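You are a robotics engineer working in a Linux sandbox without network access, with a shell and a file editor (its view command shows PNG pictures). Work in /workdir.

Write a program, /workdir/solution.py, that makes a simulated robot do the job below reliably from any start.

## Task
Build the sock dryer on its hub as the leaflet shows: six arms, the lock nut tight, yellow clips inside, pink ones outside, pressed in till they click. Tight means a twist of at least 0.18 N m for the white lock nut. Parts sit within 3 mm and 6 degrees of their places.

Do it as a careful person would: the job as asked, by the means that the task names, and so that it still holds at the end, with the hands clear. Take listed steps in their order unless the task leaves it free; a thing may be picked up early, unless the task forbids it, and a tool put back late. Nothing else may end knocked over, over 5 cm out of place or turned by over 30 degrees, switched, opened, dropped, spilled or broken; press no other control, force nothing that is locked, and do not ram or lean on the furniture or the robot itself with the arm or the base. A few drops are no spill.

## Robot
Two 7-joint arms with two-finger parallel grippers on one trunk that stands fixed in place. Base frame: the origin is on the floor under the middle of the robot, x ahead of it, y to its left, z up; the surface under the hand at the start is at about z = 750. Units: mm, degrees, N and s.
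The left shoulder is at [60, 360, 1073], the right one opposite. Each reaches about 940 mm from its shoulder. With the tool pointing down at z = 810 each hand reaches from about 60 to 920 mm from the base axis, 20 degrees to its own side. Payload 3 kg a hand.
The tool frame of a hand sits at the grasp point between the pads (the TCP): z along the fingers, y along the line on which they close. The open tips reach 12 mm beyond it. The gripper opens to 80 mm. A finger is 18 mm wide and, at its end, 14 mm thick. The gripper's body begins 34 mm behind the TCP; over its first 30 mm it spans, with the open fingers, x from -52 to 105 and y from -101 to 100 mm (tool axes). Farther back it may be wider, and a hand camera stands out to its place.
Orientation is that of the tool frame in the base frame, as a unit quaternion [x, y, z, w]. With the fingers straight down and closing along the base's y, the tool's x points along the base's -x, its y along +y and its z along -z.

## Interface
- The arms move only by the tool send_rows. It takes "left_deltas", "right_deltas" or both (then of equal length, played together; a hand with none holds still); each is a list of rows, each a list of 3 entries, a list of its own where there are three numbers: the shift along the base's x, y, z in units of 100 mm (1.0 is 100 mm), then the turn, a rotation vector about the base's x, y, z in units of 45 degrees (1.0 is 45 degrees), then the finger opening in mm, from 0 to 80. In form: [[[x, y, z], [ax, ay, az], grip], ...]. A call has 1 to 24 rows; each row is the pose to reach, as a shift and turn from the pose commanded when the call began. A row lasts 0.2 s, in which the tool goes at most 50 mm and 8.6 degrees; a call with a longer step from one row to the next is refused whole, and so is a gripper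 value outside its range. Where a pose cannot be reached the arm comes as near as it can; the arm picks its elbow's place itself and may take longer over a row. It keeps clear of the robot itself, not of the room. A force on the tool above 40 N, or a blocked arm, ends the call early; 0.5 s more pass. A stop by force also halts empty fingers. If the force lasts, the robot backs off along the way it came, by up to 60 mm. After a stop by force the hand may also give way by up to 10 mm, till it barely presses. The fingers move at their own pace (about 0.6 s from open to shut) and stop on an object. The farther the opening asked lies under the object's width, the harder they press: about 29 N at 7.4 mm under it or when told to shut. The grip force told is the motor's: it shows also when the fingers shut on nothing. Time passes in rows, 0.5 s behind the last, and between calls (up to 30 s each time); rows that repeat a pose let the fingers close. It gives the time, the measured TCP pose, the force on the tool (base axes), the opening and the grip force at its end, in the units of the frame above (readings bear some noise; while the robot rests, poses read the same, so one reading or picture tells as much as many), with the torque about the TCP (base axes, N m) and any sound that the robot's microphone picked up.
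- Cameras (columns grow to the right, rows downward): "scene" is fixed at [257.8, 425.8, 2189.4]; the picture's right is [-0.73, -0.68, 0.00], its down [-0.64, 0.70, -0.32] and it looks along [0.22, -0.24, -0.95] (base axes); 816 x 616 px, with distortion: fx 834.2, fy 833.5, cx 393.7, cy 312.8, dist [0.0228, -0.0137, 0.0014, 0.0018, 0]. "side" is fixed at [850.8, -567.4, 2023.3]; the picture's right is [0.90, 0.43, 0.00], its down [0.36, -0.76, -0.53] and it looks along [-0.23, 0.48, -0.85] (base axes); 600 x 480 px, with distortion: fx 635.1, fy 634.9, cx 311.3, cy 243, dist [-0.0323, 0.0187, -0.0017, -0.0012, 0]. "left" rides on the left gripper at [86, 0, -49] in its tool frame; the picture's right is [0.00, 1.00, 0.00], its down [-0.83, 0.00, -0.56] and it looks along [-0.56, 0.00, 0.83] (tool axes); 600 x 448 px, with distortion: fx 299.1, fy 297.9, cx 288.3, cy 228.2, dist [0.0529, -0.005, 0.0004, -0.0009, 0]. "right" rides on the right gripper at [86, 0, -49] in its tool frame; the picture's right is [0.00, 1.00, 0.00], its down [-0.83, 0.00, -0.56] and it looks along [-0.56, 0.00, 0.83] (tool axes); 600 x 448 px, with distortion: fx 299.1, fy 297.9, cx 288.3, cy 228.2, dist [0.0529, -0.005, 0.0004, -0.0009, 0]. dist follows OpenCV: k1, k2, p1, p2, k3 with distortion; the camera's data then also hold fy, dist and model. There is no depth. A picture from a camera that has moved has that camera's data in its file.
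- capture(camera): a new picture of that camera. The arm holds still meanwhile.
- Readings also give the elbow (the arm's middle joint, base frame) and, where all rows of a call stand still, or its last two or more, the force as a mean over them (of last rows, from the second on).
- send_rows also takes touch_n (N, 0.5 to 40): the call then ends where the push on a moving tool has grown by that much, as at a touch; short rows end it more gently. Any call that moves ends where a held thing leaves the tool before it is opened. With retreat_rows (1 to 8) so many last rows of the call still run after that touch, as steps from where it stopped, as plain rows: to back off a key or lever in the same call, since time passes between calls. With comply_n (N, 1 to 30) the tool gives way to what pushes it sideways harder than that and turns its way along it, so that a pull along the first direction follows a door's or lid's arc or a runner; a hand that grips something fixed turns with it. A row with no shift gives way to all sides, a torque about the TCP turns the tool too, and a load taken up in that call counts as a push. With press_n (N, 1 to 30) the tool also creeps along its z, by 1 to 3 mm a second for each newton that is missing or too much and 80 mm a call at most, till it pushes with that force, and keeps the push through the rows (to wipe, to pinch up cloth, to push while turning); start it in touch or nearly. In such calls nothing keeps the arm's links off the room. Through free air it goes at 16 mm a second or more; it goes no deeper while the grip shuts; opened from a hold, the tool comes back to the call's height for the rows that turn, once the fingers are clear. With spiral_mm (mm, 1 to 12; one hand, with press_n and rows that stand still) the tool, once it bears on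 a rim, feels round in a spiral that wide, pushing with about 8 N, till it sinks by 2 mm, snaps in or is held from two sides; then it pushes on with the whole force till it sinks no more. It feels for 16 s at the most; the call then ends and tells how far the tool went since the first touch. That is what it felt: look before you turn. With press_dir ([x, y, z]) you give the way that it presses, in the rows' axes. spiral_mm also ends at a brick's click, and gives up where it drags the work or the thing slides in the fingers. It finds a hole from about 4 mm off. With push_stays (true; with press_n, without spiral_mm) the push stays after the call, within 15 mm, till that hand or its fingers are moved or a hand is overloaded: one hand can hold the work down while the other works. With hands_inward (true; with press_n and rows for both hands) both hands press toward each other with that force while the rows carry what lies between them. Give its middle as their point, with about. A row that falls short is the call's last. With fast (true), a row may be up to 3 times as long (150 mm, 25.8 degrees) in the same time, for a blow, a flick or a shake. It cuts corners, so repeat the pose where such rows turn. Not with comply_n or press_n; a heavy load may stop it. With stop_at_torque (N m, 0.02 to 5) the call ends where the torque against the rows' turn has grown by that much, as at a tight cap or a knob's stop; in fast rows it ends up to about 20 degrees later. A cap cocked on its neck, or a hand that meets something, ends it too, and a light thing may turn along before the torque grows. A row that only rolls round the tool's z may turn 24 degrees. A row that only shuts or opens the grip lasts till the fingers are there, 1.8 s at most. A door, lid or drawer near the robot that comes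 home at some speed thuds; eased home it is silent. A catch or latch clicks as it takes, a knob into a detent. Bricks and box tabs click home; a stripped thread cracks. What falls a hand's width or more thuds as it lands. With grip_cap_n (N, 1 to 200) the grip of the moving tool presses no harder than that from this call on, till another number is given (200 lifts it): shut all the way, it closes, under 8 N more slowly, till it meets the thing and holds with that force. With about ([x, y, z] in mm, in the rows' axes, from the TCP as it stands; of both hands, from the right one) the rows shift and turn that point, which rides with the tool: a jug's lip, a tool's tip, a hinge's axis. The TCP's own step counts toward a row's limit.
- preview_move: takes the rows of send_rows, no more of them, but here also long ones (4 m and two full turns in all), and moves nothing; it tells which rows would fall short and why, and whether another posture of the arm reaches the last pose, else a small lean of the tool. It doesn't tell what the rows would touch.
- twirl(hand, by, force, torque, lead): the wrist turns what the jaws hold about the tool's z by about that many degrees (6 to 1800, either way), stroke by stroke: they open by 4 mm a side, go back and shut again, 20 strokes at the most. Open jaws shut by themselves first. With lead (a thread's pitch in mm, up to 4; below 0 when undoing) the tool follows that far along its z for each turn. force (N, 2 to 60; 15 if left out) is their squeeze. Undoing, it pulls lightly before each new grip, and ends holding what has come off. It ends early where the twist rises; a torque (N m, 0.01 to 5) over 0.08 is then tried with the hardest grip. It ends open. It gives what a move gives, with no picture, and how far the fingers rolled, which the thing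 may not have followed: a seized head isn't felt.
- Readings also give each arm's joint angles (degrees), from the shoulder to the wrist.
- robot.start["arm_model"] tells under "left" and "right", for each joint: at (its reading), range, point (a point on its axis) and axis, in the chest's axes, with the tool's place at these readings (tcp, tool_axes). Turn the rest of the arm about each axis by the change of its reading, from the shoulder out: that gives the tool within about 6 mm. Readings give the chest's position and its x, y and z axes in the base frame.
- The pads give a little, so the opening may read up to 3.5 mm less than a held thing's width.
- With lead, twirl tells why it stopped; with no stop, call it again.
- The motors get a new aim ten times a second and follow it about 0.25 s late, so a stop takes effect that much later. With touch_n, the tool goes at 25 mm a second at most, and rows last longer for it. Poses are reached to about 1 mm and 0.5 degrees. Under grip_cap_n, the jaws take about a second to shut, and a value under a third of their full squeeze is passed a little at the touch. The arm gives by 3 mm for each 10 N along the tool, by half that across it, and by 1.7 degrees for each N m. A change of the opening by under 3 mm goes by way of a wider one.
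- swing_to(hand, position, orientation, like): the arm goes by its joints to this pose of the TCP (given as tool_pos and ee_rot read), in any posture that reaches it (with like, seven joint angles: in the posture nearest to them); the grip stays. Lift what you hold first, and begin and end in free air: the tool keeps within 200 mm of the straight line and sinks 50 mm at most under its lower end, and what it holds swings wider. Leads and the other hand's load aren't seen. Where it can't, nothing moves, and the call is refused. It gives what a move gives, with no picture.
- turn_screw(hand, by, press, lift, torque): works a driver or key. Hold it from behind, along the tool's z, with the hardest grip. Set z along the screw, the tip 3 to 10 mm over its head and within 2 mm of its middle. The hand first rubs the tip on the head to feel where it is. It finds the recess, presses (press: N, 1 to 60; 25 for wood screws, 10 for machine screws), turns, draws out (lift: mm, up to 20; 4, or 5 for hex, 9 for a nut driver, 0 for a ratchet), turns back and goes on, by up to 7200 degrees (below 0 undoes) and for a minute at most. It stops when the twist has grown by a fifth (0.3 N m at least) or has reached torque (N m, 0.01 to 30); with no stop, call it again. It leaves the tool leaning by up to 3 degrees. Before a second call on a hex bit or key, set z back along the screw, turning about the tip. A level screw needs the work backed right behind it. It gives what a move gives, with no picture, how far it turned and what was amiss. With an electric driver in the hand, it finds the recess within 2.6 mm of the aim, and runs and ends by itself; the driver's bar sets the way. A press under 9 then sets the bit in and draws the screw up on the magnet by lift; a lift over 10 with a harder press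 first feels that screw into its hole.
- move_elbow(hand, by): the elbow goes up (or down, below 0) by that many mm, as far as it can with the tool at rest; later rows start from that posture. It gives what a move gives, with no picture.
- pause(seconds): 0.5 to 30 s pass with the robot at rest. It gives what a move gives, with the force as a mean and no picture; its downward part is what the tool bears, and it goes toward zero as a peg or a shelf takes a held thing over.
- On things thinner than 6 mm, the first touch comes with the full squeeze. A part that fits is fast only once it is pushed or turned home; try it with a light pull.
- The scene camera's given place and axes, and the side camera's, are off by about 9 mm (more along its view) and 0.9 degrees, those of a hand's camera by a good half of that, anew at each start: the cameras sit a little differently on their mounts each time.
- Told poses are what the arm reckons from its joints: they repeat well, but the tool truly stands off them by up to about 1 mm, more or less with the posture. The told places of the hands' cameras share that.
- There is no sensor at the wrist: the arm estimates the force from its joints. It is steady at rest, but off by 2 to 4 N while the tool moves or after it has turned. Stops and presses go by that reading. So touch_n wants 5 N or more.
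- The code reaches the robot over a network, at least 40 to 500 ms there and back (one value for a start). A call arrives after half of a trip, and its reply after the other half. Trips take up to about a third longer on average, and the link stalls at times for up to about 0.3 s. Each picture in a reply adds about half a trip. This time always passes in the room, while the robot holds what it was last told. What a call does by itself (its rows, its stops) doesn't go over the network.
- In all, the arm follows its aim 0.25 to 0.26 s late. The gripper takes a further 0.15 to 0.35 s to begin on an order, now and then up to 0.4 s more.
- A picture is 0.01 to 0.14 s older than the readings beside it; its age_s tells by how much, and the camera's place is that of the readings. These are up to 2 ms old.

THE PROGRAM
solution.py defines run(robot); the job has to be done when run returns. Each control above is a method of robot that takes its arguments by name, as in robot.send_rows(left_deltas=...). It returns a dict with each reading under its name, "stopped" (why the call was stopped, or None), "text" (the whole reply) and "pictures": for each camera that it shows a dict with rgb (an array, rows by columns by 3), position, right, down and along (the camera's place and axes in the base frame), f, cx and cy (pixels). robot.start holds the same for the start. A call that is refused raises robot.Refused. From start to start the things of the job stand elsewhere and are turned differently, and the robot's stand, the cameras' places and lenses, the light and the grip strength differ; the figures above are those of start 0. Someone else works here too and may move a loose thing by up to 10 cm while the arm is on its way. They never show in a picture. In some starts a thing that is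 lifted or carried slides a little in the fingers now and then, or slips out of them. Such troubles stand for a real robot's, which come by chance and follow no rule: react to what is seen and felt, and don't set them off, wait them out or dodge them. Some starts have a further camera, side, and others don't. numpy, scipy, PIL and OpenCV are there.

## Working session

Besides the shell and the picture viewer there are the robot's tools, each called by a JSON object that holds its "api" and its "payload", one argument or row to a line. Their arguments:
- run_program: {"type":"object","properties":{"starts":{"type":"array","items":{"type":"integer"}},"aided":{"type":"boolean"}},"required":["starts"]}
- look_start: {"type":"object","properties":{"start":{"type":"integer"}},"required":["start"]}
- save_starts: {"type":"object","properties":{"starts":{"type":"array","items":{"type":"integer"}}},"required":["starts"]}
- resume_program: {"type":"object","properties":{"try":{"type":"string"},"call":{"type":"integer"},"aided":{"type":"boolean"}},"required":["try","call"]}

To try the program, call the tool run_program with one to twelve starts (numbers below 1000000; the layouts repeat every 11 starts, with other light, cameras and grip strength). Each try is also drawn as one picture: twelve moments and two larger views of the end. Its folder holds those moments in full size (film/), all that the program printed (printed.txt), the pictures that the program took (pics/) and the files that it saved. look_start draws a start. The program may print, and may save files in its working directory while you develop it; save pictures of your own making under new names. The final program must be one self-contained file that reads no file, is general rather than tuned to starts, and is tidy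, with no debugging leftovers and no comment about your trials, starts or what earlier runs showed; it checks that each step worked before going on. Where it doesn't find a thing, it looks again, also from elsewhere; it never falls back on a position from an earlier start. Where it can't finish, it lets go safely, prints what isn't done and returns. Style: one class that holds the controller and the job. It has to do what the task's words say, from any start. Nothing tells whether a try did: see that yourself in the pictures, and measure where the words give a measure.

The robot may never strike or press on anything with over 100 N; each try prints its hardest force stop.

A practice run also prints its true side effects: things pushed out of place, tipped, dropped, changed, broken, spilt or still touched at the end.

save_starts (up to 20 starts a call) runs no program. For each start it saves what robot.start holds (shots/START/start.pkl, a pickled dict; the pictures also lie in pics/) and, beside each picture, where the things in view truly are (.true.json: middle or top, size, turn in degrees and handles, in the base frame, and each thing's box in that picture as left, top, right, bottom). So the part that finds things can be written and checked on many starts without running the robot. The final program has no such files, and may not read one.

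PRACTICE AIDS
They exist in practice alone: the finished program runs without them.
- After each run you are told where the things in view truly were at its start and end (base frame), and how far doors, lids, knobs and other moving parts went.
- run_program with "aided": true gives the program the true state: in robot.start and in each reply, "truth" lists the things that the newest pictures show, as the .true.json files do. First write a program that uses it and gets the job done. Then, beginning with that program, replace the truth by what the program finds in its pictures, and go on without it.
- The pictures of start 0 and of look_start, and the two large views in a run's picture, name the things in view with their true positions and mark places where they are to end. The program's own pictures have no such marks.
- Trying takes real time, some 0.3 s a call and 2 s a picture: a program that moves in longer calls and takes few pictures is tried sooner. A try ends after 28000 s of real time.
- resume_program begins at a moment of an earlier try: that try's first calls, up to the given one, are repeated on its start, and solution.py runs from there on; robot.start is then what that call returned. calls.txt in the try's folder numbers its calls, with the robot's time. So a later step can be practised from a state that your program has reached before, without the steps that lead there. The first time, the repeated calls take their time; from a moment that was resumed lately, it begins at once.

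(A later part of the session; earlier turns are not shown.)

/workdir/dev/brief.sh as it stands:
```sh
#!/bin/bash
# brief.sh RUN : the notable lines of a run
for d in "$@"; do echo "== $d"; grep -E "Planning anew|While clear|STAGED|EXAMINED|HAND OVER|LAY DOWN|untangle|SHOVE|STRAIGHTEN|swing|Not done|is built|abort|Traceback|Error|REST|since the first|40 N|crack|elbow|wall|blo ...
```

{"api": "run_program", "payload": {
  "starts": [32,33,34,35,36,37,38,39,40,41,42,43]
}}

```text
start 32: the program ran to its end; ended at 749 s after 265 calls; force stops 0; side effects: none; picture: runs/015_start32/film.png
truly, at the start (base frame, mm): teal dryer arm middle [618.0, 187.0, 758.0], turned -177.0 degrees; teal dryer arm middle [907.0, 218.0, 758.0], turned 12.0 degrees; teal dryer arm middle [558.0, 292.0, 758.0], turned -54.0 degrees; teal dryer arm middle [776.0, 160.0, 758.0], turned -176.0 degrees; teal dryer arm middle [703.0, 245.0, 758.0], turned -3.0 degrees; teal dryer arm middle [774.0, 337.0, 758.0], turned 60.0 degrees; yellow swivel clip middle [536.0, -197.0, 788.0], turned -20.0 degrees; yellow swivel clip middle [532.0, -242.0, 788.0], turned -9.0 degrees; yellow swivel clip middle [528.0, -287.0, 788.0], turned 2.0 degrees; yellow swivel clip middle [582.0, -201.0, 788.0], turned -17.0 degrees; yellow swivel clip middle [578.0, -246.0, 788.0], turned -6.0 degrees; yellow swivel clip middle [574.0, -291.0, 788.0], turned 5.0 degrees; pink swivel clip middle [793.0, -293.0, 788.0], turned -28.0 degrees; pink swivel clip middle [782.0, -336.0, 788.0], turned -17.0 degrees; pink swivel clip middle [772.0, -380.0, 788.0], turned -6.0 degrees; pink swivel clip middle [838.0, -303.0, 788.0], turned -25.0 degrees
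truly, at the end (base frame, mm): teal dryer arm middle [743.0, -92.0, 836.0], turned -29.0 degrees; teal dryer arm middle [670.0, 34.0, 836.0], turned 91.0 degrees; teal dryer arm middle [597.0, -92.0, 836.0], turned -150.0 degrees; teal dryer arm middle [597.0, -8.0, 836.0], turned 150.0 degrees; teal dryer arm middle [669.0, -134.0, 836.0], turned -91.0 degrees; teal dryer arm middle [743.0, -9.0, 836.0], turned 30.0 degrees; yellow swivel clip middle [744.0, -93.0, 867.0], turned -29.0 degrees; yellow swivel clip middle [597.0, -8.0, 867.0], turned -30.0 degrees; yellow swivel clip middle [596.0, -92.0, 867.0], turned 29.0 degrees; yellow swivel clip middle [669.0, -135.0, 867.0], turned -91.0 degrees; yellow swivel clip middle [743.0, -8.0, 867.0], turned 31.0 degrees; yellow swivel clip middle [670.0, 34.0, 867.0], turned 91.0 degrees; pink swivel clip middle [789.0, -118.0, 867.0], turned -29.0 degrees; pink swivel clip middle [670.0, 86.0, 867.0], turned 91.0 degrees; pink swivel clip middle [551.0, -118.0, 867.0], turned 30.0 degrees; pink swivel clip middle [788.0, 18.0, 867.0], turned 30.0 degrees
The sock dryer is built.
wall 1087 cpu 62

start 33: the program ran to its end; ended at 916 s after 284 calls; force stops 0; side effects: none; picture: runs/015_start33/film.png
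truly, at the start (base frame, mm): teal dryer arm middle [839.0, 180.0, 758.0], turned -88.0 degrees; teal dryer arm middle [680.0, 341.0, 758.0], turned -8.0 degrees; teal dryer arm middle [598.0, 502.0, 758.0], turned -49.0 degrees; teal dryer arm middle [816.0, 316.0, 758.0], turned -136.0 degrees; teal dryer arm middle [499.0, 416.0, 758.0], turned -69.0 degrees; teal dryer arm middle [829.0, 517.0, 758.0], turned 6.0 degrees; yellow swivel clip middle [546.0, -173.0, 788.0], turned -22.0 degrees; yellow swivel clip middle [540.0, -218.0, 788.0], turned -11.0 degrees; yellow swivel clip middle [535.0, -262.0, 788.0], turned 0.0 degrees; yellow swivel clip middle [591.0, -179.0, 788.0], turned -19.0 degrees; yellow swivel clip middle [586.0, -223.0, 788.0], turned -8.0 degrees; yellow swivel clip middle [580.0, -268.0, 788.0], turned 3.0 degrees; pink swivel clip middle [733.0, -62.0, 788.0], turned -21.0 degrees; pink swivel clip middle [729.0, -107.0, 788.0], turned -10.0 degrees; pink swivel clip middle [724.0, -151.0, 788.0], turned 1.0 degrees; pink swivel clip middle [779.0, -67.0, 788.0], turned -18.0 degrees
truly, at the end (base frame, mm): teal dryer arm middle [670.0, 184.0, 836.0], turned 90.0 degrees; teal dryer arm middle [743.0, 58.0, 836.0], turned -30.0 degrees; teal dryer arm middle [670.0, 16.0, 836.0], turned -90.0 degrees; teal dryer arm middle [597.0, 142.0, 836.0], turned 150.0 degrees; teal dryer arm middle [597.0, 58.0, 836.0], turned -150.0 degrees; teal dryer arm middle [743.0, 142.0, 836.0], turned 31.0 degrees; yellow swivel clip middle [744.0, 142.0, 867.0], turned 30.0 degrees; yellow swivel clip middle [596.0, 142.0, 867.0], turned -30.0 degrees; yellow swivel clip middle [596.0, 58.0, 867.0], turned 30.0 degrees; yellow swivel clip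 middle [670.0, 184.0, 867.0], turned 91.0 degrees; yellow swivel clip middle [743.0, 57.0, 867.0], turned 150.0 degrees; yellow swivel clip middle [670.0, 15.0, 867.0], turned 90.0 degrees; pink swivel clip middle [551.0, 168.0, 867.0], turned -30.0 degrees; pink swivel clip middle [669.0, 236.0, 867.0], turned -90.0 degrees; pink swivel clip middle [788.0, 169.0, 867.0], turned 31.0 degrees; pink swivel clip middle [788.0, 32.0, 867.0], turned -30.0 degrees
The sock dryer is built.
wall 1233 cpu 57

start 34: the program ran to its end; ended at 679 s after 250 calls; force stops 0; side effects: none; picture: runs/015_start34/film.png
truly, at the start (base frame, mm): teal dryer arm middle [369.0, 258.0, 758.0], turned -160.0 degrees; teal dryer arm middle [422.0, 348.0, 758.0], turned 20.0 degrees; teal dryer arm middle [411.0, 448.0, 758.0], turned 150.0 degrees; teal dryer arm middle [515.0, 320.0, 758.0], turned 92.0 degrees; teal dryer arm middle [655.0, 272.0, 758.0], turned 9.0 degrees; teal dryer arm middle [643.0, 393.0, 758.0], turned 43.0 degrees; yellow swivel clip middle [373.0, -143.0, 788.0], turned 2.0 degrees; yellow swivel clip middle [387.0, -186.0, 788.0], turned 13.0 degrees; yellow swivel clip middle [400.0, -229.0, 788.0], turned 24.0 degrees; yellow swivel clip middle [417.0, -129.0, 788.0], turned 5.0 degrees; yellow swivel clip middle [431.0, -172.0, 788.0], turned 16.0 degrees; yellow swivel clip middle [444.0, -215.0, 788.0], turned 27.0 degrees; pink swivel clip middle [549.0, -216.0, 788.0], turned -3.0 degrees; pink swivel clip middle [558.0, -260.0, 788.0], turned 8.0 degrees; pink swivel clip middle [567.0, -304.0, 788.0], turned 19.0 degrees; pink swivel clip middle [594.0, -207.0, 788.0], turned 0.0 degrees
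truly, at the end (base frame, mm): teal dryer arm middle [446.0, 7.0, 836.0], turned -150.0 degrees; teal dryer arm middle [592.0, 7.0, 836.0], turned -31.0 degrees; teal dryer arm middle [447.0, 93.0, 836.0], turned 149.0 degrees; teal dryer arm middle [520.0, 134.0, 836.0], turned 90.0 degrees; teal dryer arm middle [519.0, -35.0, 836.0], turned -91.0 degrees; teal dryer arm middle [592.0, 91.0, 836.0], turned 30.0 degrees; yellow swivel clip middle [446.0, 93.0, 867.0], turned -31.0 degrees; yellow swivel clip middle [446.0, 7.0, 867.0], turned 30.0 degrees; yellow swivel clip middle [519.0, -35.0, 867.0], turned 89.0 degrees; yellow swivel clip middle [592.0, 6.0, 867.0], turned -31.0 degrees; yellow swivel clip middle [593.0, 91.0, 867.0], turned 29.0 degrees; yellow swivel clip middle [520.0, 135.0, 867.0], turned 90.0 degrees; pink swivel clip middle [401.0, -19.0, 867.0], turned 30.0 degrees; pink swivel clip middle [402.0, 120.0, 867.0], turned 149.0 degrees; pink swivel clip middle [518.0, -87.0, 867.0], turned 89.0 degrees; pink swivel clip middle [638.0, 117.0, 867.0], turned 31.0 degrees
The sock dryer is built.
wall 1013 cpu 47

start 35: the program ran to its end; ended at 1174 s after 391 calls; force stops 0; side effects: dryer yellow0 is still touched; picture: runs/015_start35/film.png
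truly, at the start (base frame, mm): teal dryer arm middle [553.0, 189.0, 758.0], turned 20.0 degrees; teal dryer arm middle [709.0, 163.0, 758.0], turned -169.0 degrees; teal dryer arm middle [606.0, 328.0, 758.0], turned 25.0 degrees; teal dryer arm middle [838.0, 85.0, 758.0], turned -25.0 degrees; teal dryer arm middle [870.0, 232.0, 758.0], turned -56.0 degrees; teal dryer arm middle [778.0, 358.0, 758.0], turned 88.0 degrees; yellow swivel clip middle [523.0, -290.0, 788.0], turned -1.0 degrees; yellow swivel clip middle [534.0, -334.0, 788.0], turned 10.0 degrees; yellow swivel clip middle [544.0, -378.0, 788.0], turned 21.0 degrees; yellow swivel clip middle [567.0, -279.0, 788.0], turned 2.0 degrees; yellow swivel clip middle [578.0, -323.0, 788.0], turned 13.0 degrees; yellow swivel clip middle [589.0, -367.0, 788.0], turned 24.0 degrees; pink swivel clip middle [678.0, -270.0, 788.0], turned -24.0 degrees; pink swivel clip middle [672.0, -314.0, 788.0], turned -13.0 degrees; pink swivel clip middle [665.0, -359.0, 788.0], turned -2.0 degrees; pink swivel clip middle [724.0, -276.0, 788.0], turned -21.0 degrees
truly, at the end (base frame, mm): teal dryer arm middle [671.0, 34.0, 836.0], turned 89.0 degrees; teal dryer arm middle [597.0, -92.0, 836.0], turned -150.0 degrees; teal dryer arm middle [743.0, -10.0, 836.0], turned 29.0 degrees; teal dryer arm middle [741.0, -97.0, 841.0], turned -35.0 degrees; teal dryer arm middle [668.0, -134.0, 836.0], turned -92.0 degrees; teal dryer arm middle [598.0, -7.0, 836.0], turned 149.0 degrees; yellow swivel clip middle [742.0, -99.0, 873.0], turned 146.0 degrees; yellow swivel clip middle [596.0, -92.0, 867.0], turned 30.0 degrees; yellow swivel clip middle [668.0, -135.0, 867.0], turned 89.0 degrees; yellow swivel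 clip middle [597.0, -6.0, 867.0], turned -31.0 degrees; yellow swivel clip middle [744.0, -9.0, 867.0], turned 28.0 degrees; yellow swivel clip middle [671.0, 35.0, 867.0], turned 89.0 degrees; pink swivel clip middle [678.0, -270.0, 788.0], turned -24.0 degrees; pink swivel clip middle [672.0, -314.0, 788.0], turned -13.0 degrees; pink swivel clip middle [665.0, -359.0, 788.0], turned -2.0 degrees; pink swivel clip middle [724.0, -276.0, 788.0], turned -21.0 degrees
dev abort at 17 mounted
wall 2739 cpu 86

start 36: the program ran to its end; ended at 734 s after 274 calls; force stops 0; side effects: none; picture: runs/015_start36/film.png
truly, at the start (base frame, mm): teal dryer arm middle [706.0, 92.0, 758.0], turned -147.0 degrees; teal dryer arm middle [556.0, 161.0, 758.0], turned -176.0 degrees; teal dryer arm middle [552.0, 248.0, 758.0], turned -167.0 degrees; teal dryer arm middle [767.0, 188.0, 758.0], turned -168.0 degrees; teal dryer arm middle [601.0, 328.0, 758.0], turned -175.0 degrees; teal dryer arm middle [785.0, 308.0, 758.0], turned -34.0 degrees; yellow swivel clip middle [508.0, -249.0, 788.0], turned -14.0 degrees; yellow swivel clip middle [508.0, -294.0, 788.0], turned -3.0 degrees; yellow swivel clip middle [509.0, -339.0, 788.0], turned 8.0 degrees; yellow swivel clip middle [554.0, -248.0, 788.0], turned -11.0 degrees; yellow swivel clip middle [554.0, -293.0, 788.0], turned 0.0 degrees; yellow swivel clip middle [555.0, -338.0, 788.0], turned 11.0 degrees; pink swivel clip middle [654.0, -381.0, 788.0], turned -2.0 degrees; pink swivel clip middle [664.0, -425.0, 788.0], turned 9.0 degrees; pink swivel clip middle [674.0, -469.0, 788.0], turned 20.0 degrees; pink swivel clip middle [699.0, -371.0, 788.0], turned 1.0 degrees
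truly, at the end (base frame, mm): teal dryer arm middle [671.0, -183.0, 836.0], turned -89.0 degrees; teal dryer arm middle [597.0, -58.0, 836.0], turned 150.0 degrees; teal dryer arm middle [670.0, -15.0, 836.0], turned 90.0 degrees; teal dryer arm middle [598.0, -142.0, 836.0], turned -150.0 degrees; teal dryer arm middle [743.0, -57.0, 836.0], turned 31.0 degrees; teal dryer arm middle [743.0, -143.0, 836.0], turned -31.0 degrees; yellow swivel clip middle [597.0, -57.0, 867.0], turned -30.0 degrees; yellow swivel clip middle [744.0, -57.0, 867.0], turned 31.0 degrees; yellow swivel clip middle [597.0, -142.0, 867.0], turned 30.0 degrees; yellow swivel clip middle [743.0, -143.0, 867.0], turned -31.0 degrees; yellow swivel clip middle [671.0, -184.0, 867.0], turned 91.0 degrees; yellow swivel clip middle [670.0, -14.0, 867.0], turned 91.0 degrees; pink swivel clip middle [552.0, -32.0, 867.0], turned -30.0 degrees; pink swivel clip middle [670.0, 38.0, 867.0], turned 91.0 degrees; pink swivel clip middle [671.0, -236.0, 867.0], turned 91.0 degrees; pink swivel clip middle [789.0, -30.0, 867.0], turned 31.0 degrees
The sock dryer is built.
wall 1064 cpu 55

start 37: the program ran to its end; ended at 859 s after 282 calls; force stops 0; side effects: none; picture: runs/015_start37/film.png
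truly, at the start (base frame, mm): teal dryer arm middle [521.0, 190.0, 758.0], turned 88.0 degrees; teal dryer arm middle [698.0, 386.0, 758.0], turned -163.0 degrees; teal dryer arm middle [541.0, 327.0, 758.0], turned -43.0 degrees; teal dryer arm middle [718.0, 236.0, 758.0], turned 37.0 degrees; teal dryer arm middle [540.0, 437.0, 758.0], turned 13.0 degrees; teal dryer arm middle [833.0, 381.0, 758.0], turned 106.0 degrees; yellow swivel clip middle [542.0, -185.0, 788.0], turned 0.0 degrees; yellow swivel clip middle [554.0, -228.0, 788.0], turned 11.0 degrees; yellow swivel clip middle [565.0, -272.0, 788.0], turned 22.0 degrees; yellow swivel clip middle [587.0, -173.0, 788.0], turned 3.0 degrees; yellow swivel clip middle [598.0, -217.0, 788.0], turned 14.0 degrees; yellow swivel clip middle [610.0, -260.0, 788.0], turned 25.0 degrees; pink swivel clip middle [670.0, -155.0, 788.0], turned -11.0 degrees; pink swivel clip middle [673.0, -200.0, 788.0], turned 0.0 degrees; pink swivel clip middle [676.0, -245.0, 788.0], turned 11.0 degrees; pink swivel clip middle [716.0, -152.0, 788.0], turned -8.0 degrees
truly, at the end (base frame, mm): teal dryer arm middle [670.0, 134.0, 836.0], turned 90.0 degrees; teal dryer arm middle [597.0, 8.0, 836.0], turned -150.0 degrees; teal dryer arm middle [670.0, -34.0, 836.0], turned -90.0 degrees; teal dryer arm middle [597.0, 92.0, 836.0], turned 150.0 degrees; teal dryer arm middle [743.0, 8.0, 836.0], turned -30.0 degrees; teal dryer arm middle [742.0, 92.0, 836.0], turned 30.0 degrees; yellow swivel clip middle [744.0, 8.0, 867.0], turned -30.0 degrees; yellow swivel clip middle [596.0, 7.0, 867.0], turned 30.0 degrees; yellow swivel clip middle [670.0, -35.0, 867.0], turned 90.0 degrees; yellow swivel clip middle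 [743.0, 93.0, 867.0], turned 30.0 degrees; yellow swivel clip middle [596.0, 93.0, 867.0], turned -30.0 degrees; yellow swivel clip middle [670.0, 135.0, 867.0], turned 90.0 degrees; pink swivel clip middle [670.0, 187.0, 867.0], turned -91.0 degrees; pink swivel clip middle [788.0, 119.0, 867.0], turned 31.0 degrees; pink swivel clip middle [669.0, -87.0, 867.0], turned 90.0 degrees; pink swivel clip middle [789.0, -18.0, 867.0], turned -29.0 degrees
The sock dryer is built.
wall 1217 cpu 58

start 38: the program ran to its end; ended at 796 s after 299 calls; force stops 0; side effects: none; picture: runs/015_start38/film.png
truly, at the start (base frame, mm): teal dryer arm middle [552.0, 143.0, 758.0], turned -78.0 degrees; teal dryer arm middle [586.0, 303.0, 758.0], turned -8.0 degrees; teal dryer arm middle [547.0, 253.0, 758.0], turned 5.0 degrees; teal dryer arm middle [472.0, 150.0, 758.0], turned -107.0 degrees; teal dryer arm middle [747.0, 119.0, 758.0], turned 150.0 degrees; teal dryer arm middle [779.0, 239.0, 758.0], turned 94.0 degrees; yellow swivel clip middle [469.0, -286.0, 788.0], turned -5.0 degrees; yellow swivel clip middle [477.0, -330.0, 788.0], turned 6.0 degrees; yellow swivel clip middle [485.0, -375.0, 788.0], turned 17.0 degrees; yellow swivel clip middle [515.0, -278.0, 788.0], turned -2.0 degrees; yellow swivel clip middle [522.0, -323.0, 788.0], turned 9.0 degrees; yellow swivel clip middle [530.0, -367.0, 788.0], turned 20.0 degrees; pink swivel clip middle [608.0, -315.0, 788.0], turned 8.0 degrees; pink swivel clip middle [625.0, -356.0, 788.0], turned 19.0 degrees; pink swivel clip middle [642.0, -398.0, 788.0], turned 30.0 degrees; pink swivel clip middle [650.0, -297.0, 788.0], turned 11.0 degrees
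truly, at the end (base frame, mm): teal dryer arm middle [621.0, -184.0, 836.0], turned -89.0 degrees; teal dryer arm middle [693.0, -141.0, 836.0], turned -29.0 degrees; teal dryer arm middle [693.0, -57.0, 836.0], turned 31.0 degrees; teal dryer arm middle [548.0, -57.0, 836.0], turned 150.0 degrees; teal dryer arm middle [547.0, -142.0, 836.0], turned -150.0 degrees; teal dryer arm middle [620.0, -15.0, 836.0], turned 91.0 degrees; yellow swivel clip middle [547.0, -57.0, 867.0], turned -30.0 degrees; yellow swivel clip middle [546.0, -142.0, 867.0], turned 30.0 degrees; yellow swivel clip middle [621.0, -185.0, 867.0], turned 91.0 degrees; yellow swivel clip middle [694.0, -142.0, 867.0], turned -30.0 degrees; yellow swivel clip middle [693.0, -57.0, 867.0], turned 30.0 degrees; yellow swivel clip middle [620.0, -14.0, 867.0], turned 91.0 degrees; pink swivel clip middle [739.0, -167.0, 867.0], turned -28.0 degrees; pink swivel clip middle [502.0, -31.0, 867.0], turned -30.0 degrees; pink swivel clip middle [621.0, -237.0, 867.0], turned 89.0 degrees; pink swivel clip middle [738.0, -30.0, 867.0], turned 31.0 degrees
The sock dryer is built.
wall 1152 cpu 71

start 39: the program ran to its end; ended at 793 s after 264 calls; force stops 0; side effects: none; picture: runs/015_start39/film.png
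truly, at the start (base frame, mm): teal dryer arm middle [583.0, 310.0, 758.0], turned -20.0 degrees; teal dryer arm middle [425.0, 388.0, 758.0], turned 175.0 degrees; teal dryer arm middle [722.0, 124.0, 758.0], turned 36.0 degrees; teal dryer arm middle [483.0, 153.0, 758.0], turned -67.0 degrees; teal dryer arm middle [728.0, 239.0, 758.0], turned 25.0 degrees; teal dryer arm middle [392.0, 152.0, 758.0], turned 111.0 degrees; yellow swivel clip middle [416.0, -311.0, 788.0], turned -26.0 degrees; yellow swivel clip middle [408.0, -355.0, 788.0], turned -15.0 degrees; yellow swivel clip middle [399.0, -399.0, 788.0], turned -4.0 degrees; yellow swivel clip middle [461.0, -320.0, 788.0], turned -23.0 degrees; yellow swivel clip middle [453.0, -364.0, 788.0], turned -12.0 degrees; yellow swivel clip middle [444.0, -408.0, 788.0], turned -1.0 degrees; pink swivel clip middle [638.0, -314.0, 788.0], turned 0.0 degrees; pink swivel clip middle [650.0, -357.0, 788.0], turned 11.0 degrees; pink swivel clip middle [662.0, -401.0, 788.0], turned 22.0 degrees; pink swivel clip middle [683.0, -302.0, 788.0], turned 3.0 degrees
truly, at the end (base frame, mm): teal dryer arm middle [572.0, -134.0, 836.0], turned -89.0 degrees; teal dryer arm middle [497.0, -9.0, 836.0], turned 151.0 degrees; teal dryer arm middle [643.0, -7.0, 836.0], turned 31.0 degrees; teal dryer arm middle [498.0, -93.0, 836.0], turned -149.0 degrees; teal dryer arm middle [644.0, -91.0, 836.0], turned -29.0 degrees; teal dryer arm middle [569.0, 34.0, 836.0], turned 92.0 degrees; yellow swivel clip middle [644.0, -91.0, 867.0], turned -29.0 degrees; yellow swivel clip middle [497.0, -93.0, 867.0], turned 31.0 degrees; yellow swivel clip middle [569.0, 35.0, 867.0], turned 92.0 degrees; yellow swivel clip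 middle [496.0, -8.0, 867.0], turned -29.0 degrees; yellow swivel clip middle [644.0, -6.0, 867.0], turned 31.0 degrees; yellow swivel clip middle [572.0, -135.0, 867.0], turned 91.0 degrees; pink swivel clip middle [450.0, 17.0, 867.0], turned -29.0 degrees; pink swivel clip middle [688.0, 20.0, 867.0], turned 31.0 degrees; pink swivel clip middle [690.0, -117.0, 867.0], turned 151.0 degrees; pink swivel clip middle [453.0, -120.0, 867.0], turned 31.0 degrees
The sock dryer is built.
wall 1091 cpu 52

start 40: the program ran to its end; ended at 738 s after 269 calls; force stops 0; side effects: none; picture: runs/015_start40/film.png
truly, at the start (base frame, mm): teal dryer arm middle [226.0, 202.0, 758.0], turned 129.0 degrees; teal dryer arm middle [371.0, 269.0, 758.0], turned -73.0 degrees; teal dryer arm middle [326.0, 410.0, 758.0], turned 45.0 degrees; teal dryer arm middle [576.0, 295.0, 758.0], turned 9.0 degrees; teal dryer arm middle [580.0, 147.0, 758.0], turned -85.0 degrees; teal dryer arm middle [569.0, 375.0, 758.0], turned 7.0 degrees; yellow swivel clip middle [291.0, -218.0, 788.0], turned -5.0 degrees; yellow swivel clip middle [299.0, -262.0, 788.0], turned 6.0 degrees; yellow swivel clip middle [306.0, -306.0, 788.0], turned 17.0 degrees; yellow swivel clip middle [337.0, -210.0, 788.0], turned -2.0 degrees; yellow swivel clip middle [344.0, -254.0, 788.0], turned 9.0 degrees; yellow swivel clip middle [352.0, -299.0, 788.0], turned 20.0 degrees; pink swivel clip middle [461.0, -166.0, 788.0], turned -22.0 degrees; pink swivel clip middle [456.0, -211.0, 788.0], turned -11.0 degrees; pink swivel clip middle [450.0, -255.0, 788.0], turned 0.0 degrees; pink swivel clip middle [507.0, -171.0, 788.0], turned -19.0 degrees
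truly, at the end (base frame, mm): teal dryer arm middle [347.0, 92.0, 836.0], turned 151.0 degrees; teal dryer arm middle [420.0, -34.0, 836.0], turned -91.0 degrees; teal dryer arm middle [348.0, 8.0, 836.0], turned -150.0 degrees; teal dryer arm middle [494.0, 92.0, 836.0], turned 30.0 degrees; teal dryer arm middle [420.0, 135.0, 836.0], turned 91.0 degrees; teal dryer arm middle [494.0, 8.0, 836.0], turned -30.0 degrees; yellow swivel clip middle [494.0, 7.0, 867.0], turned -29.0 degrees; yellow swivel clip middle [347.0, 92.0, 867.0], turned -29.0 degrees; yellow swivel clip middle [420.0, -34.0, 867.0], turned 90.0 degrees; yellow swivel clip middle [347.0, 8.0, 867.0], turned 29.0 degrees; yellow swivel clip middle [495.0, 92.0, 867.0], turned 29.0 degrees; yellow swivel clip middle [420.0, 136.0, 867.0], turned 91.0 degrees; pink swivel clip middle [539.0, -19.0, 867.0], turned -30.0 degrees; pink swivel clip middle [540.0, 118.0, 867.0], turned 29.0 degrees; pink swivel clip middle [301.0, 117.0, 867.0], turned 151.0 degrees; pink swivel clip middle [419.0, 188.0, 867.0], turned -89.0 degrees
The sock dryer is built.
wall 1137 cpu 53

start 41: the program ran to its end; ended at 890 s after 314 calls; force stops 0; side effects: none; picture: runs/015_start41/film.png
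truly, at the start (base frame, mm): teal dryer arm middle [517.0, 188.0, 758.0], turned -95.0 degrees; teal dryer arm middle [594.0, 60.0, 758.0], turned -99.0 degrees; teal dryer arm middle [537.0, -84.0, 758.0], turned -99.0 degrees; teal dryer arm middle [697.0, 117.0, 758.0], turned -52.0 degrees; teal dryer arm middle [688.0, 286.0, 758.0], turned 22.0 degrees; teal dryer arm middle [812.0, 208.0, 758.0], turned 96.0 degrees; yellow swivel clip middle [557.0, -357.0, 788.0], turned 20.0 degrees; yellow swivel clip middle [582.0, -394.0, 788.0], turned 31.0 degrees; yellow swivel clip middle [608.0, -431.0, 788.0], turned 42.0 degrees; yellow swivel clip middle [595.0, -331.0, 788.0], turned 23.0 degrees; yellow swivel clip middle [620.0, -368.0, 788.0], turned 34.0 degrees; yellow swivel clip middle [646.0, -405.0, 788.0], turned 45.0 degrees; pink swivel clip middle [762.0, -308.0, 788.0], turned 0.0 degrees; pink swivel clip middle [774.0, -352.0, 788.0], turned 11.0 degrees; pink swivel clip middle [785.0, -395.0, 788.0], turned 22.0 degrees; pink swivel clip middle [807.0, -297.0, 788.0], turned 3.0 degrees
truly, at the end (base frame, mm): teal dryer arm middle [719.0, -184.0, 836.0], turned -90.0 degrees; teal dryer arm middle [792.0, -142.0, 836.0], turned -30.0 degrees; teal dryer arm middle [793.0, -58.0, 836.0], turned 30.0 degrees; teal dryer arm middle [647.0, -141.0, 836.0], turned -151.0 degrees; teal dryer arm middle [648.0, -57.0, 836.0], turned 149.0 degrees; teal dryer arm middle [721.0, -16.0, 836.0], turned 89.0 degrees; yellow swivel clip middle [793.0, -142.0, 867.0], turned -30.0 degrees; yellow swivel clip middle [647.0, -56.0, 867.0], turned -31.0 degrees; yellow swivel clip middle [719.0, -185.0, 867.0], turned 91.0 degrees; yellow swivel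 clip middle [794.0, -57.0, 867.0], turned 30.0 degrees; yellow swivel clip middle [646.0, -141.0, 867.0], turned 29.0 degrees; yellow swivel clip middle [721.0, -15.0, 867.0], turned 89.0 degrees; pink swivel clip middle [602.0, -30.0, 867.0], turned -31.0 degrees; pink swivel clip middle [838.0, -168.0, 867.0], turned 150.0 degrees; pink swivel clip middle [721.0, 37.0, 867.0], turned 90.0 degrees; pink swivel clip middle [601.0, -166.0, 867.0], turned 30.0 degrees
The sock dryer is built.
wall 1284 cpu 76

start 42: the program ran to its end; ended at 780 s after 274 calls; force stops 0; side effects: none; picture: runs/015_start42/film.png
truly, at the start (base frame, mm): teal dryer arm middle [588.0, 174.0, 758.0], turned -105.0 degrees; teal dryer arm middle [439.0, -106.0, 758.0], turned -106.0 degrees; teal dryer arm middle [478.0, 201.0, 758.0], turned -126.0 degrees; teal dryer arm middle [819.0, 361.0, 758.0], turned -121.0 degrees; teal dryer arm middle [764.0, 155.0, 758.0], turned -86.0 degrees; teal dryer arm middle [567.0, 345.0, 758.0], turned 158.0 degrees; yellow swivel clip middle [474.0, -228.0, 788.0], turned -10.0 degrees; yellow swivel clip middle [478.0, -273.0, 788.0], turned 1.0 degrees; yellow swivel clip middle [482.0, -318.0, 788.0], turned 12.0 degrees; yellow swivel clip middle [520.0, -224.0, 788.0], turned -7.0 degrees; yellow swivel clip middle [524.0, -269.0, 788.0], turned 4.0 degrees; yellow swivel clip middle [528.0, -313.0, 788.0], turned 15.0 degrees; pink swivel clip middle [674.0, -300.0, 788.0], turned 5.0 degrees; pink swivel clip middle [689.0, -343.0, 788.0], turned 16.0 degrees; pink swivel clip middle [704.0, -385.0, 788.0], turned 27.0 degrees; pink swivel clip middle [717.0, -285.0, 788.0], turned 8.0 degrees
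truly, at the end (base frame, mm): teal dryer arm middle [694.0, -91.0, 836.0], turned -29.0 degrees; teal dryer arm middle [692.0, -6.0, 836.0], turned 31.0 degrees; teal dryer arm middle [547.0, -9.0, 836.0], turned 151.0 degrees; teal dryer arm middle [548.0, -94.0, 836.0], turned -149.0 degrees; teal dryer arm middle [622.0, -134.0, 836.0], turned -88.0 degrees; teal dryer arm middle [619.0, 34.0, 836.0], turned 91.0 degrees; yellow swivel clip middle [695.0, -91.0, 867.0], turned -29.0 degrees; yellow swivel clip middle [693.0, -6.0, 867.0], turned 31.0 degrees; yellow swivel clip middle [622.0, -135.0, 867.0], turned 91.0 degrees; yellow swivel clip middle [546.0, -8.0, 867.0], turned -30.0 degrees; yellow swivel clip middle [547.0, -94.0, 867.0], turned 31.0 degrees; yellow swivel clip middle [619.0, 35.0, 867.0], turned 91.0 degrees; pink swivel clip middle [503.0, -121.0, 867.0], turned 31.0 degrees; pink swivel clip middle [737.0, 21.0, 867.0], turned -149.0 degrees; pink swivel clip middle [623.0, -187.0, 867.0], turned 92.0 degrees; pink swivel clip middle [501.0, 17.0, 867.0], turned -29.0 degrees
The sock dryer is built.
wall 1098 cpu 70

start 43: the program ran to its end; ended at 915 s after 315 calls; force stops 0; side effects: none; picture: runs/015_start43/film.png
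truly, at the start (base frame, mm): teal dryer arm middle [618.0, 187.0, 758.0], turned -177.0 degrees; teal dryer arm middle [907.0, 218.0, 758.0], turned 12.0 degrees; teal dryer arm middle [558.0, 292.0, 758.0], turned -54.0 degrees; teal dryer arm middle [776.0, 160.0, 758.0], turned -176.0 degrees; teal dryer arm middle [703.0, 245.0, 758.0], turned -3.0 degrees; teal dryer arm middle [774.0, 337.0, 758.0], turned 60.0 degrees; yellow swivel clip middle [536.0, -197.0, 788.0], turned -20.0 degrees; yellow swivel clip middle [532.0, -242.0, 788.0], turned -9.0 degrees; yellow swivel clip middle [528.0, -287.0, 788.0], turned 2.0 degrees; yellow swivel clip middle [582.0, -202.0, 788.0], turned -17.0 degrees; yellow swivel clip middle [578.0, -246.0, 788.0], turned -6.0 degrees; yellow swivel clip middle [574.0, -291.0, 788.0], turned 5.0 degrees; pink swivel clip middle [793.0, -293.0, 788.0], turned -28.0 degrees; pink swivel clip middle [782.0, -337.0, 788.0], turned -17.0 degrees; pink swivel clip middle [772.0, -380.0, 788.0], turned -6.0 degrees; pink swivel clip middle [838.0, -304.0, 788.0], turned -25.0 degrees
truly, at the end (base frame, mm): teal dryer arm middle [743.0, -92.0, 836.0], turned -30.0 degrees; teal dryer arm middle [744.0, -8.0, 836.0], turned 30.0 degrees; teal dryer arm middle [597.0, -92.0, 836.0], turned -150.0 degrees; teal dryer arm middle [597.0, -8.0, 836.0], turned 150.0 degrees; teal dryer arm middle [671.0, -134.0, 836.0], turned -89.0 degrees; teal dryer arm middle [671.0, 35.0, 836.0], turned 90.0 degrees; yellow swivel clip middle [597.0, -8.0, 867.0], turned -30.0 degrees; yellow swivel clip middle [744.0, -93.0, 867.0], turned -30.0 degrees; yellow swivel clip middle [744.0, -7.0, 867.0], turned 30.0 degrees; yellow swivel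 clip middle [597.0, -92.0, 867.0], turned 30.0 degrees; yellow swivel clip middle [671.0, -134.0, 867.0], turned 91.0 degrees; yellow swivel clip middle [671.0, 36.0, 867.0], turned 90.0 degrees; pink swivel clip middle [789.0, -119.0, 867.0], turned -30.0 degrees; pink swivel clip middle [671.0, 88.0, 867.0], turned 90.0 degrees; pink swivel clip middle [552.0, -118.0, 867.0], turned 31.0 degrees; pink swivel clip middle [789.0, 19.0, 867.0], turned 30.0 degrees
The sock dryer is built.
wall 1249 cpu 76
```

```bash
cd /workdir; W=170 dev/brief.sh runs/015_* | grep -v elbow | grep -v "to REST" | grep -v wall | grep -v "is built"
```

```text
== runs/015_start32
Planning anew: the arm sits in the fingers otherwise than planned.
== runs/015_start33
== runs/015_start34
    [243] send_rows: stopped in row 3 (left hand): it sank and bears again, or is held from two sides | the left tool went since the first touch: [-0.5, -4.4, -8.6] | hea
== runs/015_start35
[86 182s] SHOVE arm left [839.  84. 750.   0.  -0. -25.] -> [844. 111. 750.  -0.  -0. -64.] [785.  85. 771. -25.  14.  62.] 66 16
[100 234s] EXAMINED arm [848.  98. 758.] [ 847.47   96.91  766.21 -140.71  108.97    3.43] score 0.58
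[104 249s] HAND OVER arm to right site (26, 0, 11.7) [0. 1. 0.] lean 24 cost 32 200 [-0.   -0.9  -0.43] [-0.    0.9  -0.43]
[145 509s] STRAIGHTEN [748. -92.]
[151 521s] STRAIGHTEN [669.  34.]
[157 535s] STRAIGHTEN [746. -94.]
[163 550s] STRAIGHTEN [744. -10.]
[169 563s] STRAIGHTEN [597.  -8.]
    [233] send_rows:  | the right tool went since the first touch: [-0.4, -0.2, -1.3]
    [238] send_rows:  | the right tool went since the first touch: [0.1, 2.6, -0.1]
    [245] send_rows:  | the right tool went since the first touch: [1.9, 4.2, -1.8]
Planning anew: the yellow clip did not go into its place.
    [254] send_rows:  | the right tool went since the first touch: [1.4, 2.5, -2.2]
    [262] send_rows:  | the right tool went since the first touch: [5.0, 2.3, -0.1]
    [269] send_rows:  | the right tool went since the first touch: [1.8, 4.8, 0.2]
Planning anew: the yellow clip did not go into its place.
    [276] send_rows:  | the right tool went since the first touch: [4.9, 5.7, -0.3]
    [284] send_rows:  | the right tool went since the first touch: [0.9, 2.0, 0.0]
    [291] send_rows: stopped in row 3 (right hand): it sank and bears again, or is held from two sides | the right tool went since the first touch: [0.1, 0.5, -7.6]
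Planning anew: the yellow clip did not go into its place.
    [297] send_rows:  | the right tool went since the first touch: [1.7, -1.0, -0.2]
    [305] send_rows:  | the right tool went since the first touch: [1.9, 6.6, 0.2]
    [312] send_rows:  | the right tool went since the first touch: [0.5, -0.8, -1.0]
Planning anew: the yellow clip did not go into its place.
    [328] send_rows:  | the right tool went since the first touch: [0.0, -0.8, -0.9]
Planning anew: the yellow clip did not go into its place.
    [353] send_rows:  | the right tool went since the first touch: [-0.3, -0.1, -0.5]
    [361] send_rows:  | the right tool went since the first touch: [3.4, -2.1, -1.0]
Planning anew: the yellow clip did not go into its place.
    [371] send_rows:  | the right tool went since the first touch: [0.3, -1.6, -1.9]
    [379] send_rows:  | the right tool went since the first touch: [2.2, -1.5, -0.6]
    [389] send_rows:  | the right tool went since the first touch: [4.2, 0.7, -1.9]
Planning anew: the yellow clip did not go into its place.
dev abort at 17 mounted
== runs/015_start36
Planning anew: the arm is not where it was seen.
[39 90s] EXAMINED arm [541. 109. 758.] [526.49  65.88 750.4    0.28   0.59 175.05] score 0.83
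[130 447s] STRAIGHTEN [ 744. -142.]
[136 459s] STRAIGHTEN [742. -58.]
[142 471s] STRAIGHTEN [ 742. -145.]
== runs/015_start37
    [36] send_rows: stopped in row 7 (left hand): the held thing left the tool | 
Planning anew: the arm slipped out of the left hand.
[45 108s] EXAMINED arm [521. 239. 758.] [521.41 241.02 749.78  -0.19  -0.46  85.35] score 0.87
== runs/015_start38
    [35] send_rows: stopped in row 10 (left hand): the held thing left the tool | 
Planning anew: the arm slipped out of the left hand.
[44 100s] EXAMINED arm [733.  96. 758.] [732.38  96.57 749.85   0.31   0.06 177.35] score 0.84
Planning anew: the lock nut is not where it was seen.
[129 271s] EXAMINED lock nut [782.  15. 758.] [783.23  15.08 749.72  -0.08   0.18 -80.49] score 0.75
[233 668s] EXAMINED pink clip [ 650. -298.  793.] [ 650.19 -297.31  765.7    -0.28    0.17 -169.41] score 0.7
== runs/015_start39
[126 475s] STRAIGHTEN [567.  34.]
[132 489s] STRAIGHTEN [568.  34.]
== runs/015_start40
Planning anew: the arm sits in the fingers otherwise than planned.
[133 455s] STRAIGHTEN [348.   7.]
== runs/015_start41
Planning anew: the arm is not where it was seen.
[63 139s] EXAMINED arm [731. 323. 758.] [732.19 323.54 750.4   -0.18  -0.09  13.88] score 0.88
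[157 563s] STRAIGHTEN [ 795. -141.]
[163 575s] STRAIGHTEN [645. -60.]
[170 593s] STRAIGHTEN [ 794. -142.]
[177 609s] STRAIGHTEN [646. -58.]
    [192] send_rows: stopped in row 3 (right hand): it sank and bears again, or is held from two sides | the right tool went since the first touch: [-0.5, 1.7, -8.8] | he
    [266] send_rows: stopped in row 3 (right hand): it sank and bears again, or is held from two sides | the right tool went since the first touch: [0.8, -2.5, -8.5] | he
== runs/015_start42
[207 626s] EXAMINED pink clip [ 674. -300.  793.] [ 673.82 -300.32  765.73    0.07    0.01    4.31] score 0.73
== runs/015_start43
Planning anew: the arm slipped out of the left hand.
[67 166s] EXAMINED arm [886. 212. 758.] [886.82 213.06 750.28   0.57  -0.03  12.68] score 0.85
    [73] send_rows: stopped in row 11 (left hand): the held thing left the tool | heard: thud
Planning anew: the arm slipped out of the left hand.
[81 204s] EXAMINED arm [824. 124. 758.] [825.57 124.88 750.26  -0.13  -0.17  20.67] score 0.82
[156 552s] STRAIGHTEN [742.  -6.]
[162 566s] STRAIGHTEN [744. -92.]
[168 581s] STRAIGHTEN [670.  34.]
[174 597s] STRAIGHTEN [744.  -8.]
[180 611s] STRAIGHTEN [743. -94.]
    [277] send_rows: stopped in row 3 (right hand): it sank and bears again, or is held from two sides | the right tool went since the first touch: [-1.4, -0.9, -8.9] | h
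```

```bash
cd /workdir && grep -v -E "found|again|hover" runs/015_start35/log.txt | sed -n 1,125p | cut -c1-165
```

```text
[12 26s] calibrated left 4 [ 85.87   0.05 -49.14 -26.77 -26.79  87.11] [ 0.48  0.76 -0.7 ] [-2.45 -0.01 -4.98 -0.28  0.1   0.42] [670.6  -51.03 828.05   0.     0.   
[22 52s] elbow right [[27.0, 26.0, 0.0, 100.0, -0.0, 54.0, -3.0], [73.0, 41.0, -56.0, 98.0, 38.0, 62.0, -26.0]] [  54.31 -115.18   39.06]
[26 58s] calibrated right 4 [ 86.04   0.05 -48.5  -26.77 -26.87  87.12] [ 0.09 -1.32 -0.18] [-5.98  1.22  8.66 -0.02 -0.29  0.87] [670.63 -49.62 827.68   0.     0.  
[30 66s] jig [670.6  -51.03 828.     0.     0.    29.98] leaflet [ 938.62 -139.2   750.      0.     -0.      1.25]
[32 70s] look [ 426. -165.  750.] [0, 0, 0, 1]
[34 73s] look [ 578. -305.  750.] [0, 0, 0, 1]
[34 73s] PICK arm left [ 709.  162.  750.    0.   -0. -169.] site (-24, 0, 11.7) [0. 1. 0.] lean 24 twist 15 cost 50
[35 78s] elbow right [[-25.0, -59.0, 0.0, 142.0, -0.0, 97.0, -25.0], [21.0, -67.0, -22.0, 140.0, -21.0, 104.0, 7.0]] [ 27.33 220.19  40.9 ]
[39 87s]   grip 13.5 24.6 [-0.1  0.9 -0.1] [ 0.1   0.69  0.34  0.02  0.16 -0.32]
[40 89s]   to seat [596. -92.] cost 51
[42 92s]   load [-0.26  0.05 -0.65 -0.04  2.41 -0.8 ] score 0.81 merit 0.75 0.81
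[42 92s]   hub [-0.  0. -1.] score 0.0 view 0.03
[43 95s]   insert [ 0.6   0.57 -0.71] F [-2.8  0.6  3.4] 
[46 98s]   seen arm [-0.6  -1.39 -0.   -1.47] score 0.86 view 1.0 col 0.96
[46 98s] PICK arm left [871. 230. 750.   0.  -0. -56.] site (-24, 0, 11.7) [0. 1. 0.] lean 12 twist 0 cost 11
[49 107s]   grip 13.5 25.4 [-0.6 -0.4  0.5] [-0.67 -0.16 -0.   -0.13 -0.01  0.09]
[50 108s]   to seat [ 669. -136.] cost 11
[52 112s]   load [-0.39  0.06  0.66 -0.02 -0.28 -0.09] score 0.76 merit 0.76 0.8
[52 112s]   hub [ 0.02 -0.47 -0.01] score 0.6 view 0.73
[53 116s]   insert [ 0.13 -0.6  -0.64] F [ 1.4 -4.2  4.7] 
[56 119s]   seen arm [-0.5  -1.18  0.   -1.3 ] score 0.82 view 0.95 col 0.95
[56 119s] PICK arm left [608. 327. 750.   0.  -0.  25.] site (-24, 0, 11.7) [0. 1. 0.] lean 0 twist 0 cost 0
[59 129s]   grip 13.5 25.3 [-0.2 -1.3 -1.8] [ 0.16  0.23 -0.05 -0.45 -0.1  -0.13]
[60 130s]   to seat [745. -10.] cost 1
[62 134s]   load [-0.8   0.09  0.64  0.01 -0.48  0.07] score 0.65 merit 0.65 0.69
[62 134s]   hub [0.39 0.15 0.08] score 0.59 view 0.74
[63 137s]   insert [ 0.47  0.98 -0.59] F [ 1.2 -0.1  2.4] 
[66 140s]   seen arm [ 0.5  -1.14  0.   -0.97] score 0.83 view 1.0 col 0.95
[66 140s] PICK arm left [779. 358. 750.  -0.  -0.  88.] site (-24, 0, 11.7) [0. 1. 0.] lean 0 twist 0 cost 0
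[69 150s]   grip 13.5 25.3 [-0.5 -1.1  1.4] [ 0.04  0.42  0.35 -0.08  0.08 -0.11]
[70 151s]   to seat [598.  -8.] cost 3
[72 155s]   load [ 0.3   0.05 -0.19 -0.01 -0.03  0.25] score 0.78 merit 0.78 0.82
[72 155s]   hub [ 0.28 -0.36 -0.18] score 0.84 view 0.13
[73 158s]   insert [-0.25 -0.56 -0.56] F [2.3 0.7 4.9] 
[76 161s]   seen arm [ 0.55 -0.55 -0.   -1.08] score 0.9 view 1.0 col 0.97
[76 161s] PICK arm left [555. 188. 750.  -0.  -0.  20.] site (-24, 0, 11.7) [0. 1. 0.] lean 0 twist 0 cost 1
[79 171s]   grip 13.5 24.9 [0.3 0.1 0.1] [ 0.09  0.16 -0.45  0.09  0.13 -0.11]
[80 172s]   to seat [672.  34.] cost 3
[82 176s]   load [-0.64  0.07  0.58 -0.18  0.12  0.  ] score 0.78 merit 0.64 0.78
[82 176s]   hub [0.32 1.07 0.06] score 0.89 view 0.14
[83 180s]   insert [ 0.36  0.2  -0.53] F [-1.  -0.3  4.2] 
[86 182s]   seen arm [ 0.34 -1.51 -0.   -1.39] score 0.87 view 1.0 col 0.97
[86 182s] SHOVE arm left [839.  84. 750.   0.  -0. -25.] -> [844. 111. 750.  -0.  -0. -64.] [785.  85. 771. -25.  14.  62.] 66 16
[93 220s] look [844. 112. 750.] [1, 0, 0, 0]
[100 234s] EXAMINED arm [848.  98. 758.] [ 847.47   96.91  766.21 -140.71  108.97    3.43] score 0.58
[100 234s] PICK arm left [ 847.   97.  766. -141.  109.    3.] site (-24, 0, 11.7) [0. 1. 0.] lean 24 twist 0 cost 34
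[103 247s]   grip 13.5 24.7 [-2.7  0.5  0.8] [ 0.1  -0.02 -0.38 -0.13  0.08  0.16]
[104 249s] HAND OVER arm to right site (26, 0, 11.7) [0. 1. 0.] lean 24 cost 32 200 [-0.   -0.9  -0.43] [-0.    0.9  -0.43]
[107 260s]   load [-0.87  0.15  0.69 -0.09  0.12 -0.19] score 0.5 merit 0.29 0.33
[112 271s]   grip 13.5 24.8 [ 1.5 -0.3 -0.6] [-0.43  0.37 -0.28 -0.14 -0.08  0.24]
[114 274s]   to seat [744. -95.] cost 201
[116 284s] elbow right [[22.0, 44.0, -0.0, 88.0, -32.0, 37.0, -103.0], [59.0, 56.0, -46.0, 88.0, 26.0, 37.0, -135.0]] [  55.62 -118.28   43.98]
[118 285s]   load [-1.69  0.13  1.6   0.13 -1.73 -0.07] score 0.68 merit 0.67 0.71
[118 285s]   hub [-0.  0. -1.] score 0.0 view 0.0
[119 289s]   insert [0.37 0.36 0.35] F [-0.9  0.8  5.5] 
[122 291s]   seen arm [ 0.22 -0.24  0.   -0.9 ] score 0.73 view 0.81 col 0.97
[124 294s]   hub [ 0.66  0.06 -0.72] score 0.69 view 0.62
[124 294s]   yaw -0.1
[124 294s]   seen arm [-0.24 -1.42  0.   -1.01] score 0.72 view 0.94 col 0.94
[124 294s]   seen arm [ 0.02 -1.43 -0.   -1.22] score 0.72 view 0.93 col 0.93
[124 294s]   seen arm [ 0.15 -0.43 -0.   -0.87] score 0.8 view 1.0 col 0.94
[124 294s]   seen arm [-0.1  -0.85 -0.   -1.31] score 0.76 view 0.93 col 0.9
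[124 294s]   seen arm [-0.02 -1.09 -0.   -1.09] score 0.68 view 0.95 col 0.93
[124 294s]   seen arm [ 0.56 -0.63  0.   -0.9 ] score 0.93 view 1.0 col 0.99
[124 294s] PICK lock nut right [ 837. -337.  750.   -0.   -0.    0.] site (0, 0, 15) [0.9 0.5 0. ] lean 0 twist 0 cost 25
[127 302s]   grip 34.8 24.9 [-0.7 -1.4  0.5] [ 0.71  0.22 -0.22 -0.07 -0.35  0.19]
[128 303s]   to seat [671. -51.] cost 25
[130 306s]   load [-1.43  0.1   0.8  -0.03  0.01 -0.01] score 0.61 merit 0.32 0.41
[130 306s]   hub [ 0.24 -0.18 -0.41] score 0.78 view 0.29
    [131] send_rows: stopped in row 12 (right hand): the force on the tool changed by as much as was asked | 
[131 310s]   insert [-0.9   0.09 -1.48] F [ 0.4  2.2 -1.4] 
    [132] twirl:  | fingers rolled: 720.0 | strokes: 5
[132 353s]   twirl [669.77 -51.32 874.32] 54.0 [ 1.2  1.3 -0.3] [ 37.1  37.5 -11.7  95.1   9.3  48.2  52.7] 
[133 353s]   nut [-0.13 -0.46 25.2  -0.59 -0.7  -0.  ] score 0.7
    [134] send_rows:  | right hand out of reach, approached as far as the arm can: row 15 (row 15: joint 7 at its end (1 is at the shoulder); short by 0.0 mm and 8.0
    [135] twirl:  | fingers rolled: 720.0 | strokes: 6
[135 420s]   twirl [669.57 -51.42 866.92] 54.3 [-0.9 -0.3  0.2] [ 39.2  38.5 -14.   95.   10.6  48.  -31.3] 
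[136 420s]   nut [ 0.11  0.14 20.35  0.12 -0.18 -0.  ] score 0.72
    [138] twirl:  | fingers rolled: 720.0 | strokes: 5
[138 468s]   twirl [670.07 -51.42 861.22] 53.4 [1.8 0.9 0.2] [34.9 38.5 -9.2 95.   7.9 47.1 52.8] 
[139 468s]   nut [-0.08 -0.53 15.74 -0.69 -0.65  0.  ] score 0.66
    [140] send_rows: stopped in row 14 (right hand): the force on the tool changed by as much as was asked | 
    [141] twirl: the twist at the wrist rose to the torque asked for | fingers rolled: 64.0 | strokes: 4
[141 505s]   twirl [668.47 -50.82 861.32] 53.4 [-0.5 -0.8 -0.6] [ 55.8  43.9 -34.1  94.4  29.9  50.8  28. ] 
[142 505s]   nut [-0.24 -0.14 15.76 -0.27 -0.17  0.  ] score 0.68
[145 509s]   hub [-0.13 -0.53  0.44] score 0.89 view 0.23
[145 509s]   yaw 0.97
[145 509s]   seen arm [-0.13  1.28  0.    1.33] score 0.81 view 0.83 col 0.95
[145 509s]   seen arm [ 0.38  1.45 -0.    1.08] score 0.76 view 0.84 col 0.93
[145 509s]   seen arm [ 0.33  1.26 -0.    1.41] score 0.73 view 0.88 col 0.93
[145 509s]   seen arm [-0.    0.74 -0.    0.97] score 0.74 view 0.86 col 0.94
[145 509s]   seen arm [-0.44  0.84 -0.    0.88] score 0.82 view 0.84 col 0.92
[145 509s]   seen arm [2.23 1.72 0.   1.41] score 0.73 view 0.85 col 0.95
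[145 509s] STRAIGHTEN [748. -92.]
[147 516s]   grip 13.8 24.8 [ 0.  -0.1 -0.5] [ 0.38 -0.17  0.48  0.14  0.08  0.02]
[151 521s]   hub [-0.08 -0.51 -0.11] score 0.81 view 0.23
[151 521s]   yaw -0.13
[151 521s]   seen arm [-0.21  1.6   0.    1.27] score 0.8 view 0.83 col 0.94
[151 521s]   seen arm [ 0.51  1.79 -0.    1.22] score 0.75 view 0.86 col 0.93
[151 521s]   seen arm [ 0.63  1.33 -0.    1.59] score 0.89 view 0.9 col 0.96
[151 521s]   seen arm [ 0.06  0.64 -0.    1.19] score 0.68 view 0.86 col 0.91
[151 521s]   seen arm [-0.43  0.73 -0.    0.95] score 0.74 view 0.83 col 0.92
[151 521s]   seen arm [2.09 1.21 0.   1.14] score 0.77 view 0.88 col 0.97
[151 521s] STRAIGHTEN [669.  34.]
[153 530s]   grip 13.5 24.9 [-0.4  1.1  0.6] [-0.2   0.19  0.18  0.24 -0.08 -0.22]
[157 535s]   hub [ 0.24 -0.33 -1.22] score 0.79 view 0.23
[157 535s]   yaw -1.15
[157 535s]   seen arm [-0.36  1.03 -0.    1.27] score 0.72 view 0.84 col 0.92
[157 535s]   seen arm [0.17 0.83 0.   0.78] score 0.82 view 0.84 col 0.97
[157 535s]   seen arm [ 0.16  1.47 -0.    1.41] score 0.73 view 0.83 col 0.91
[157 535s]   seen arm [-0.03  0.92 -0.    0.98] score 0.81 view 0.85 col 0.88
[157 535s]   seen arm [-0.29  0.79 -0.    0.74] score 0.9 view 0.89 col 0.97
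[157 535s]   seen arm [1.21 1.66 0.   1.23] score 0.67 view 0.87 col 0.93
[157 535s] STRAIGHTEN [746. -94.]
[159 545s]   grip 13.8 25.1 [-0.4  0.1 -1. ] [ 0.37 -0.3   0.48  0.22 -0.06  0.15]
[163 550s]   hub [-0.06 -0.49 -1.41] score 0.78 view 0.24
[163 550s]   yaw -1.28
[163 550s]   seen arm [-0.31  1.49 -0.    1.31] score 0.76 view 0.83 col 0.93
[163 550s]   seen arm [ 0.38  1.27 -0.    0.87] score 0.72 view 0.85 col 0.93
[163 550s]   seen arm [ 0.51  1.29 -0.    1.49] score 0.89 view 0.89 col 0.97
[163 550s]   seen arm [-0.01  0.64 -0.    1.16] score 0.68 view 0.85 col 0.91
[163 550s]   seen arm [-0.45  0.78 -0.    0.93] score 0.76 view 0.84 col 0.92
[163 550s]   seen arm [2.31 0.11 0.   0.33] score 0.78 view 0.88 col 0.98
[163 550s] STRAIGHTEN [744. -10.]
[165 558s]   grip 13.5 25.5 [ 2.   0.2 -0.4] [ 0.28 -0.36  0.14  0.05  0.28  0.17]
```

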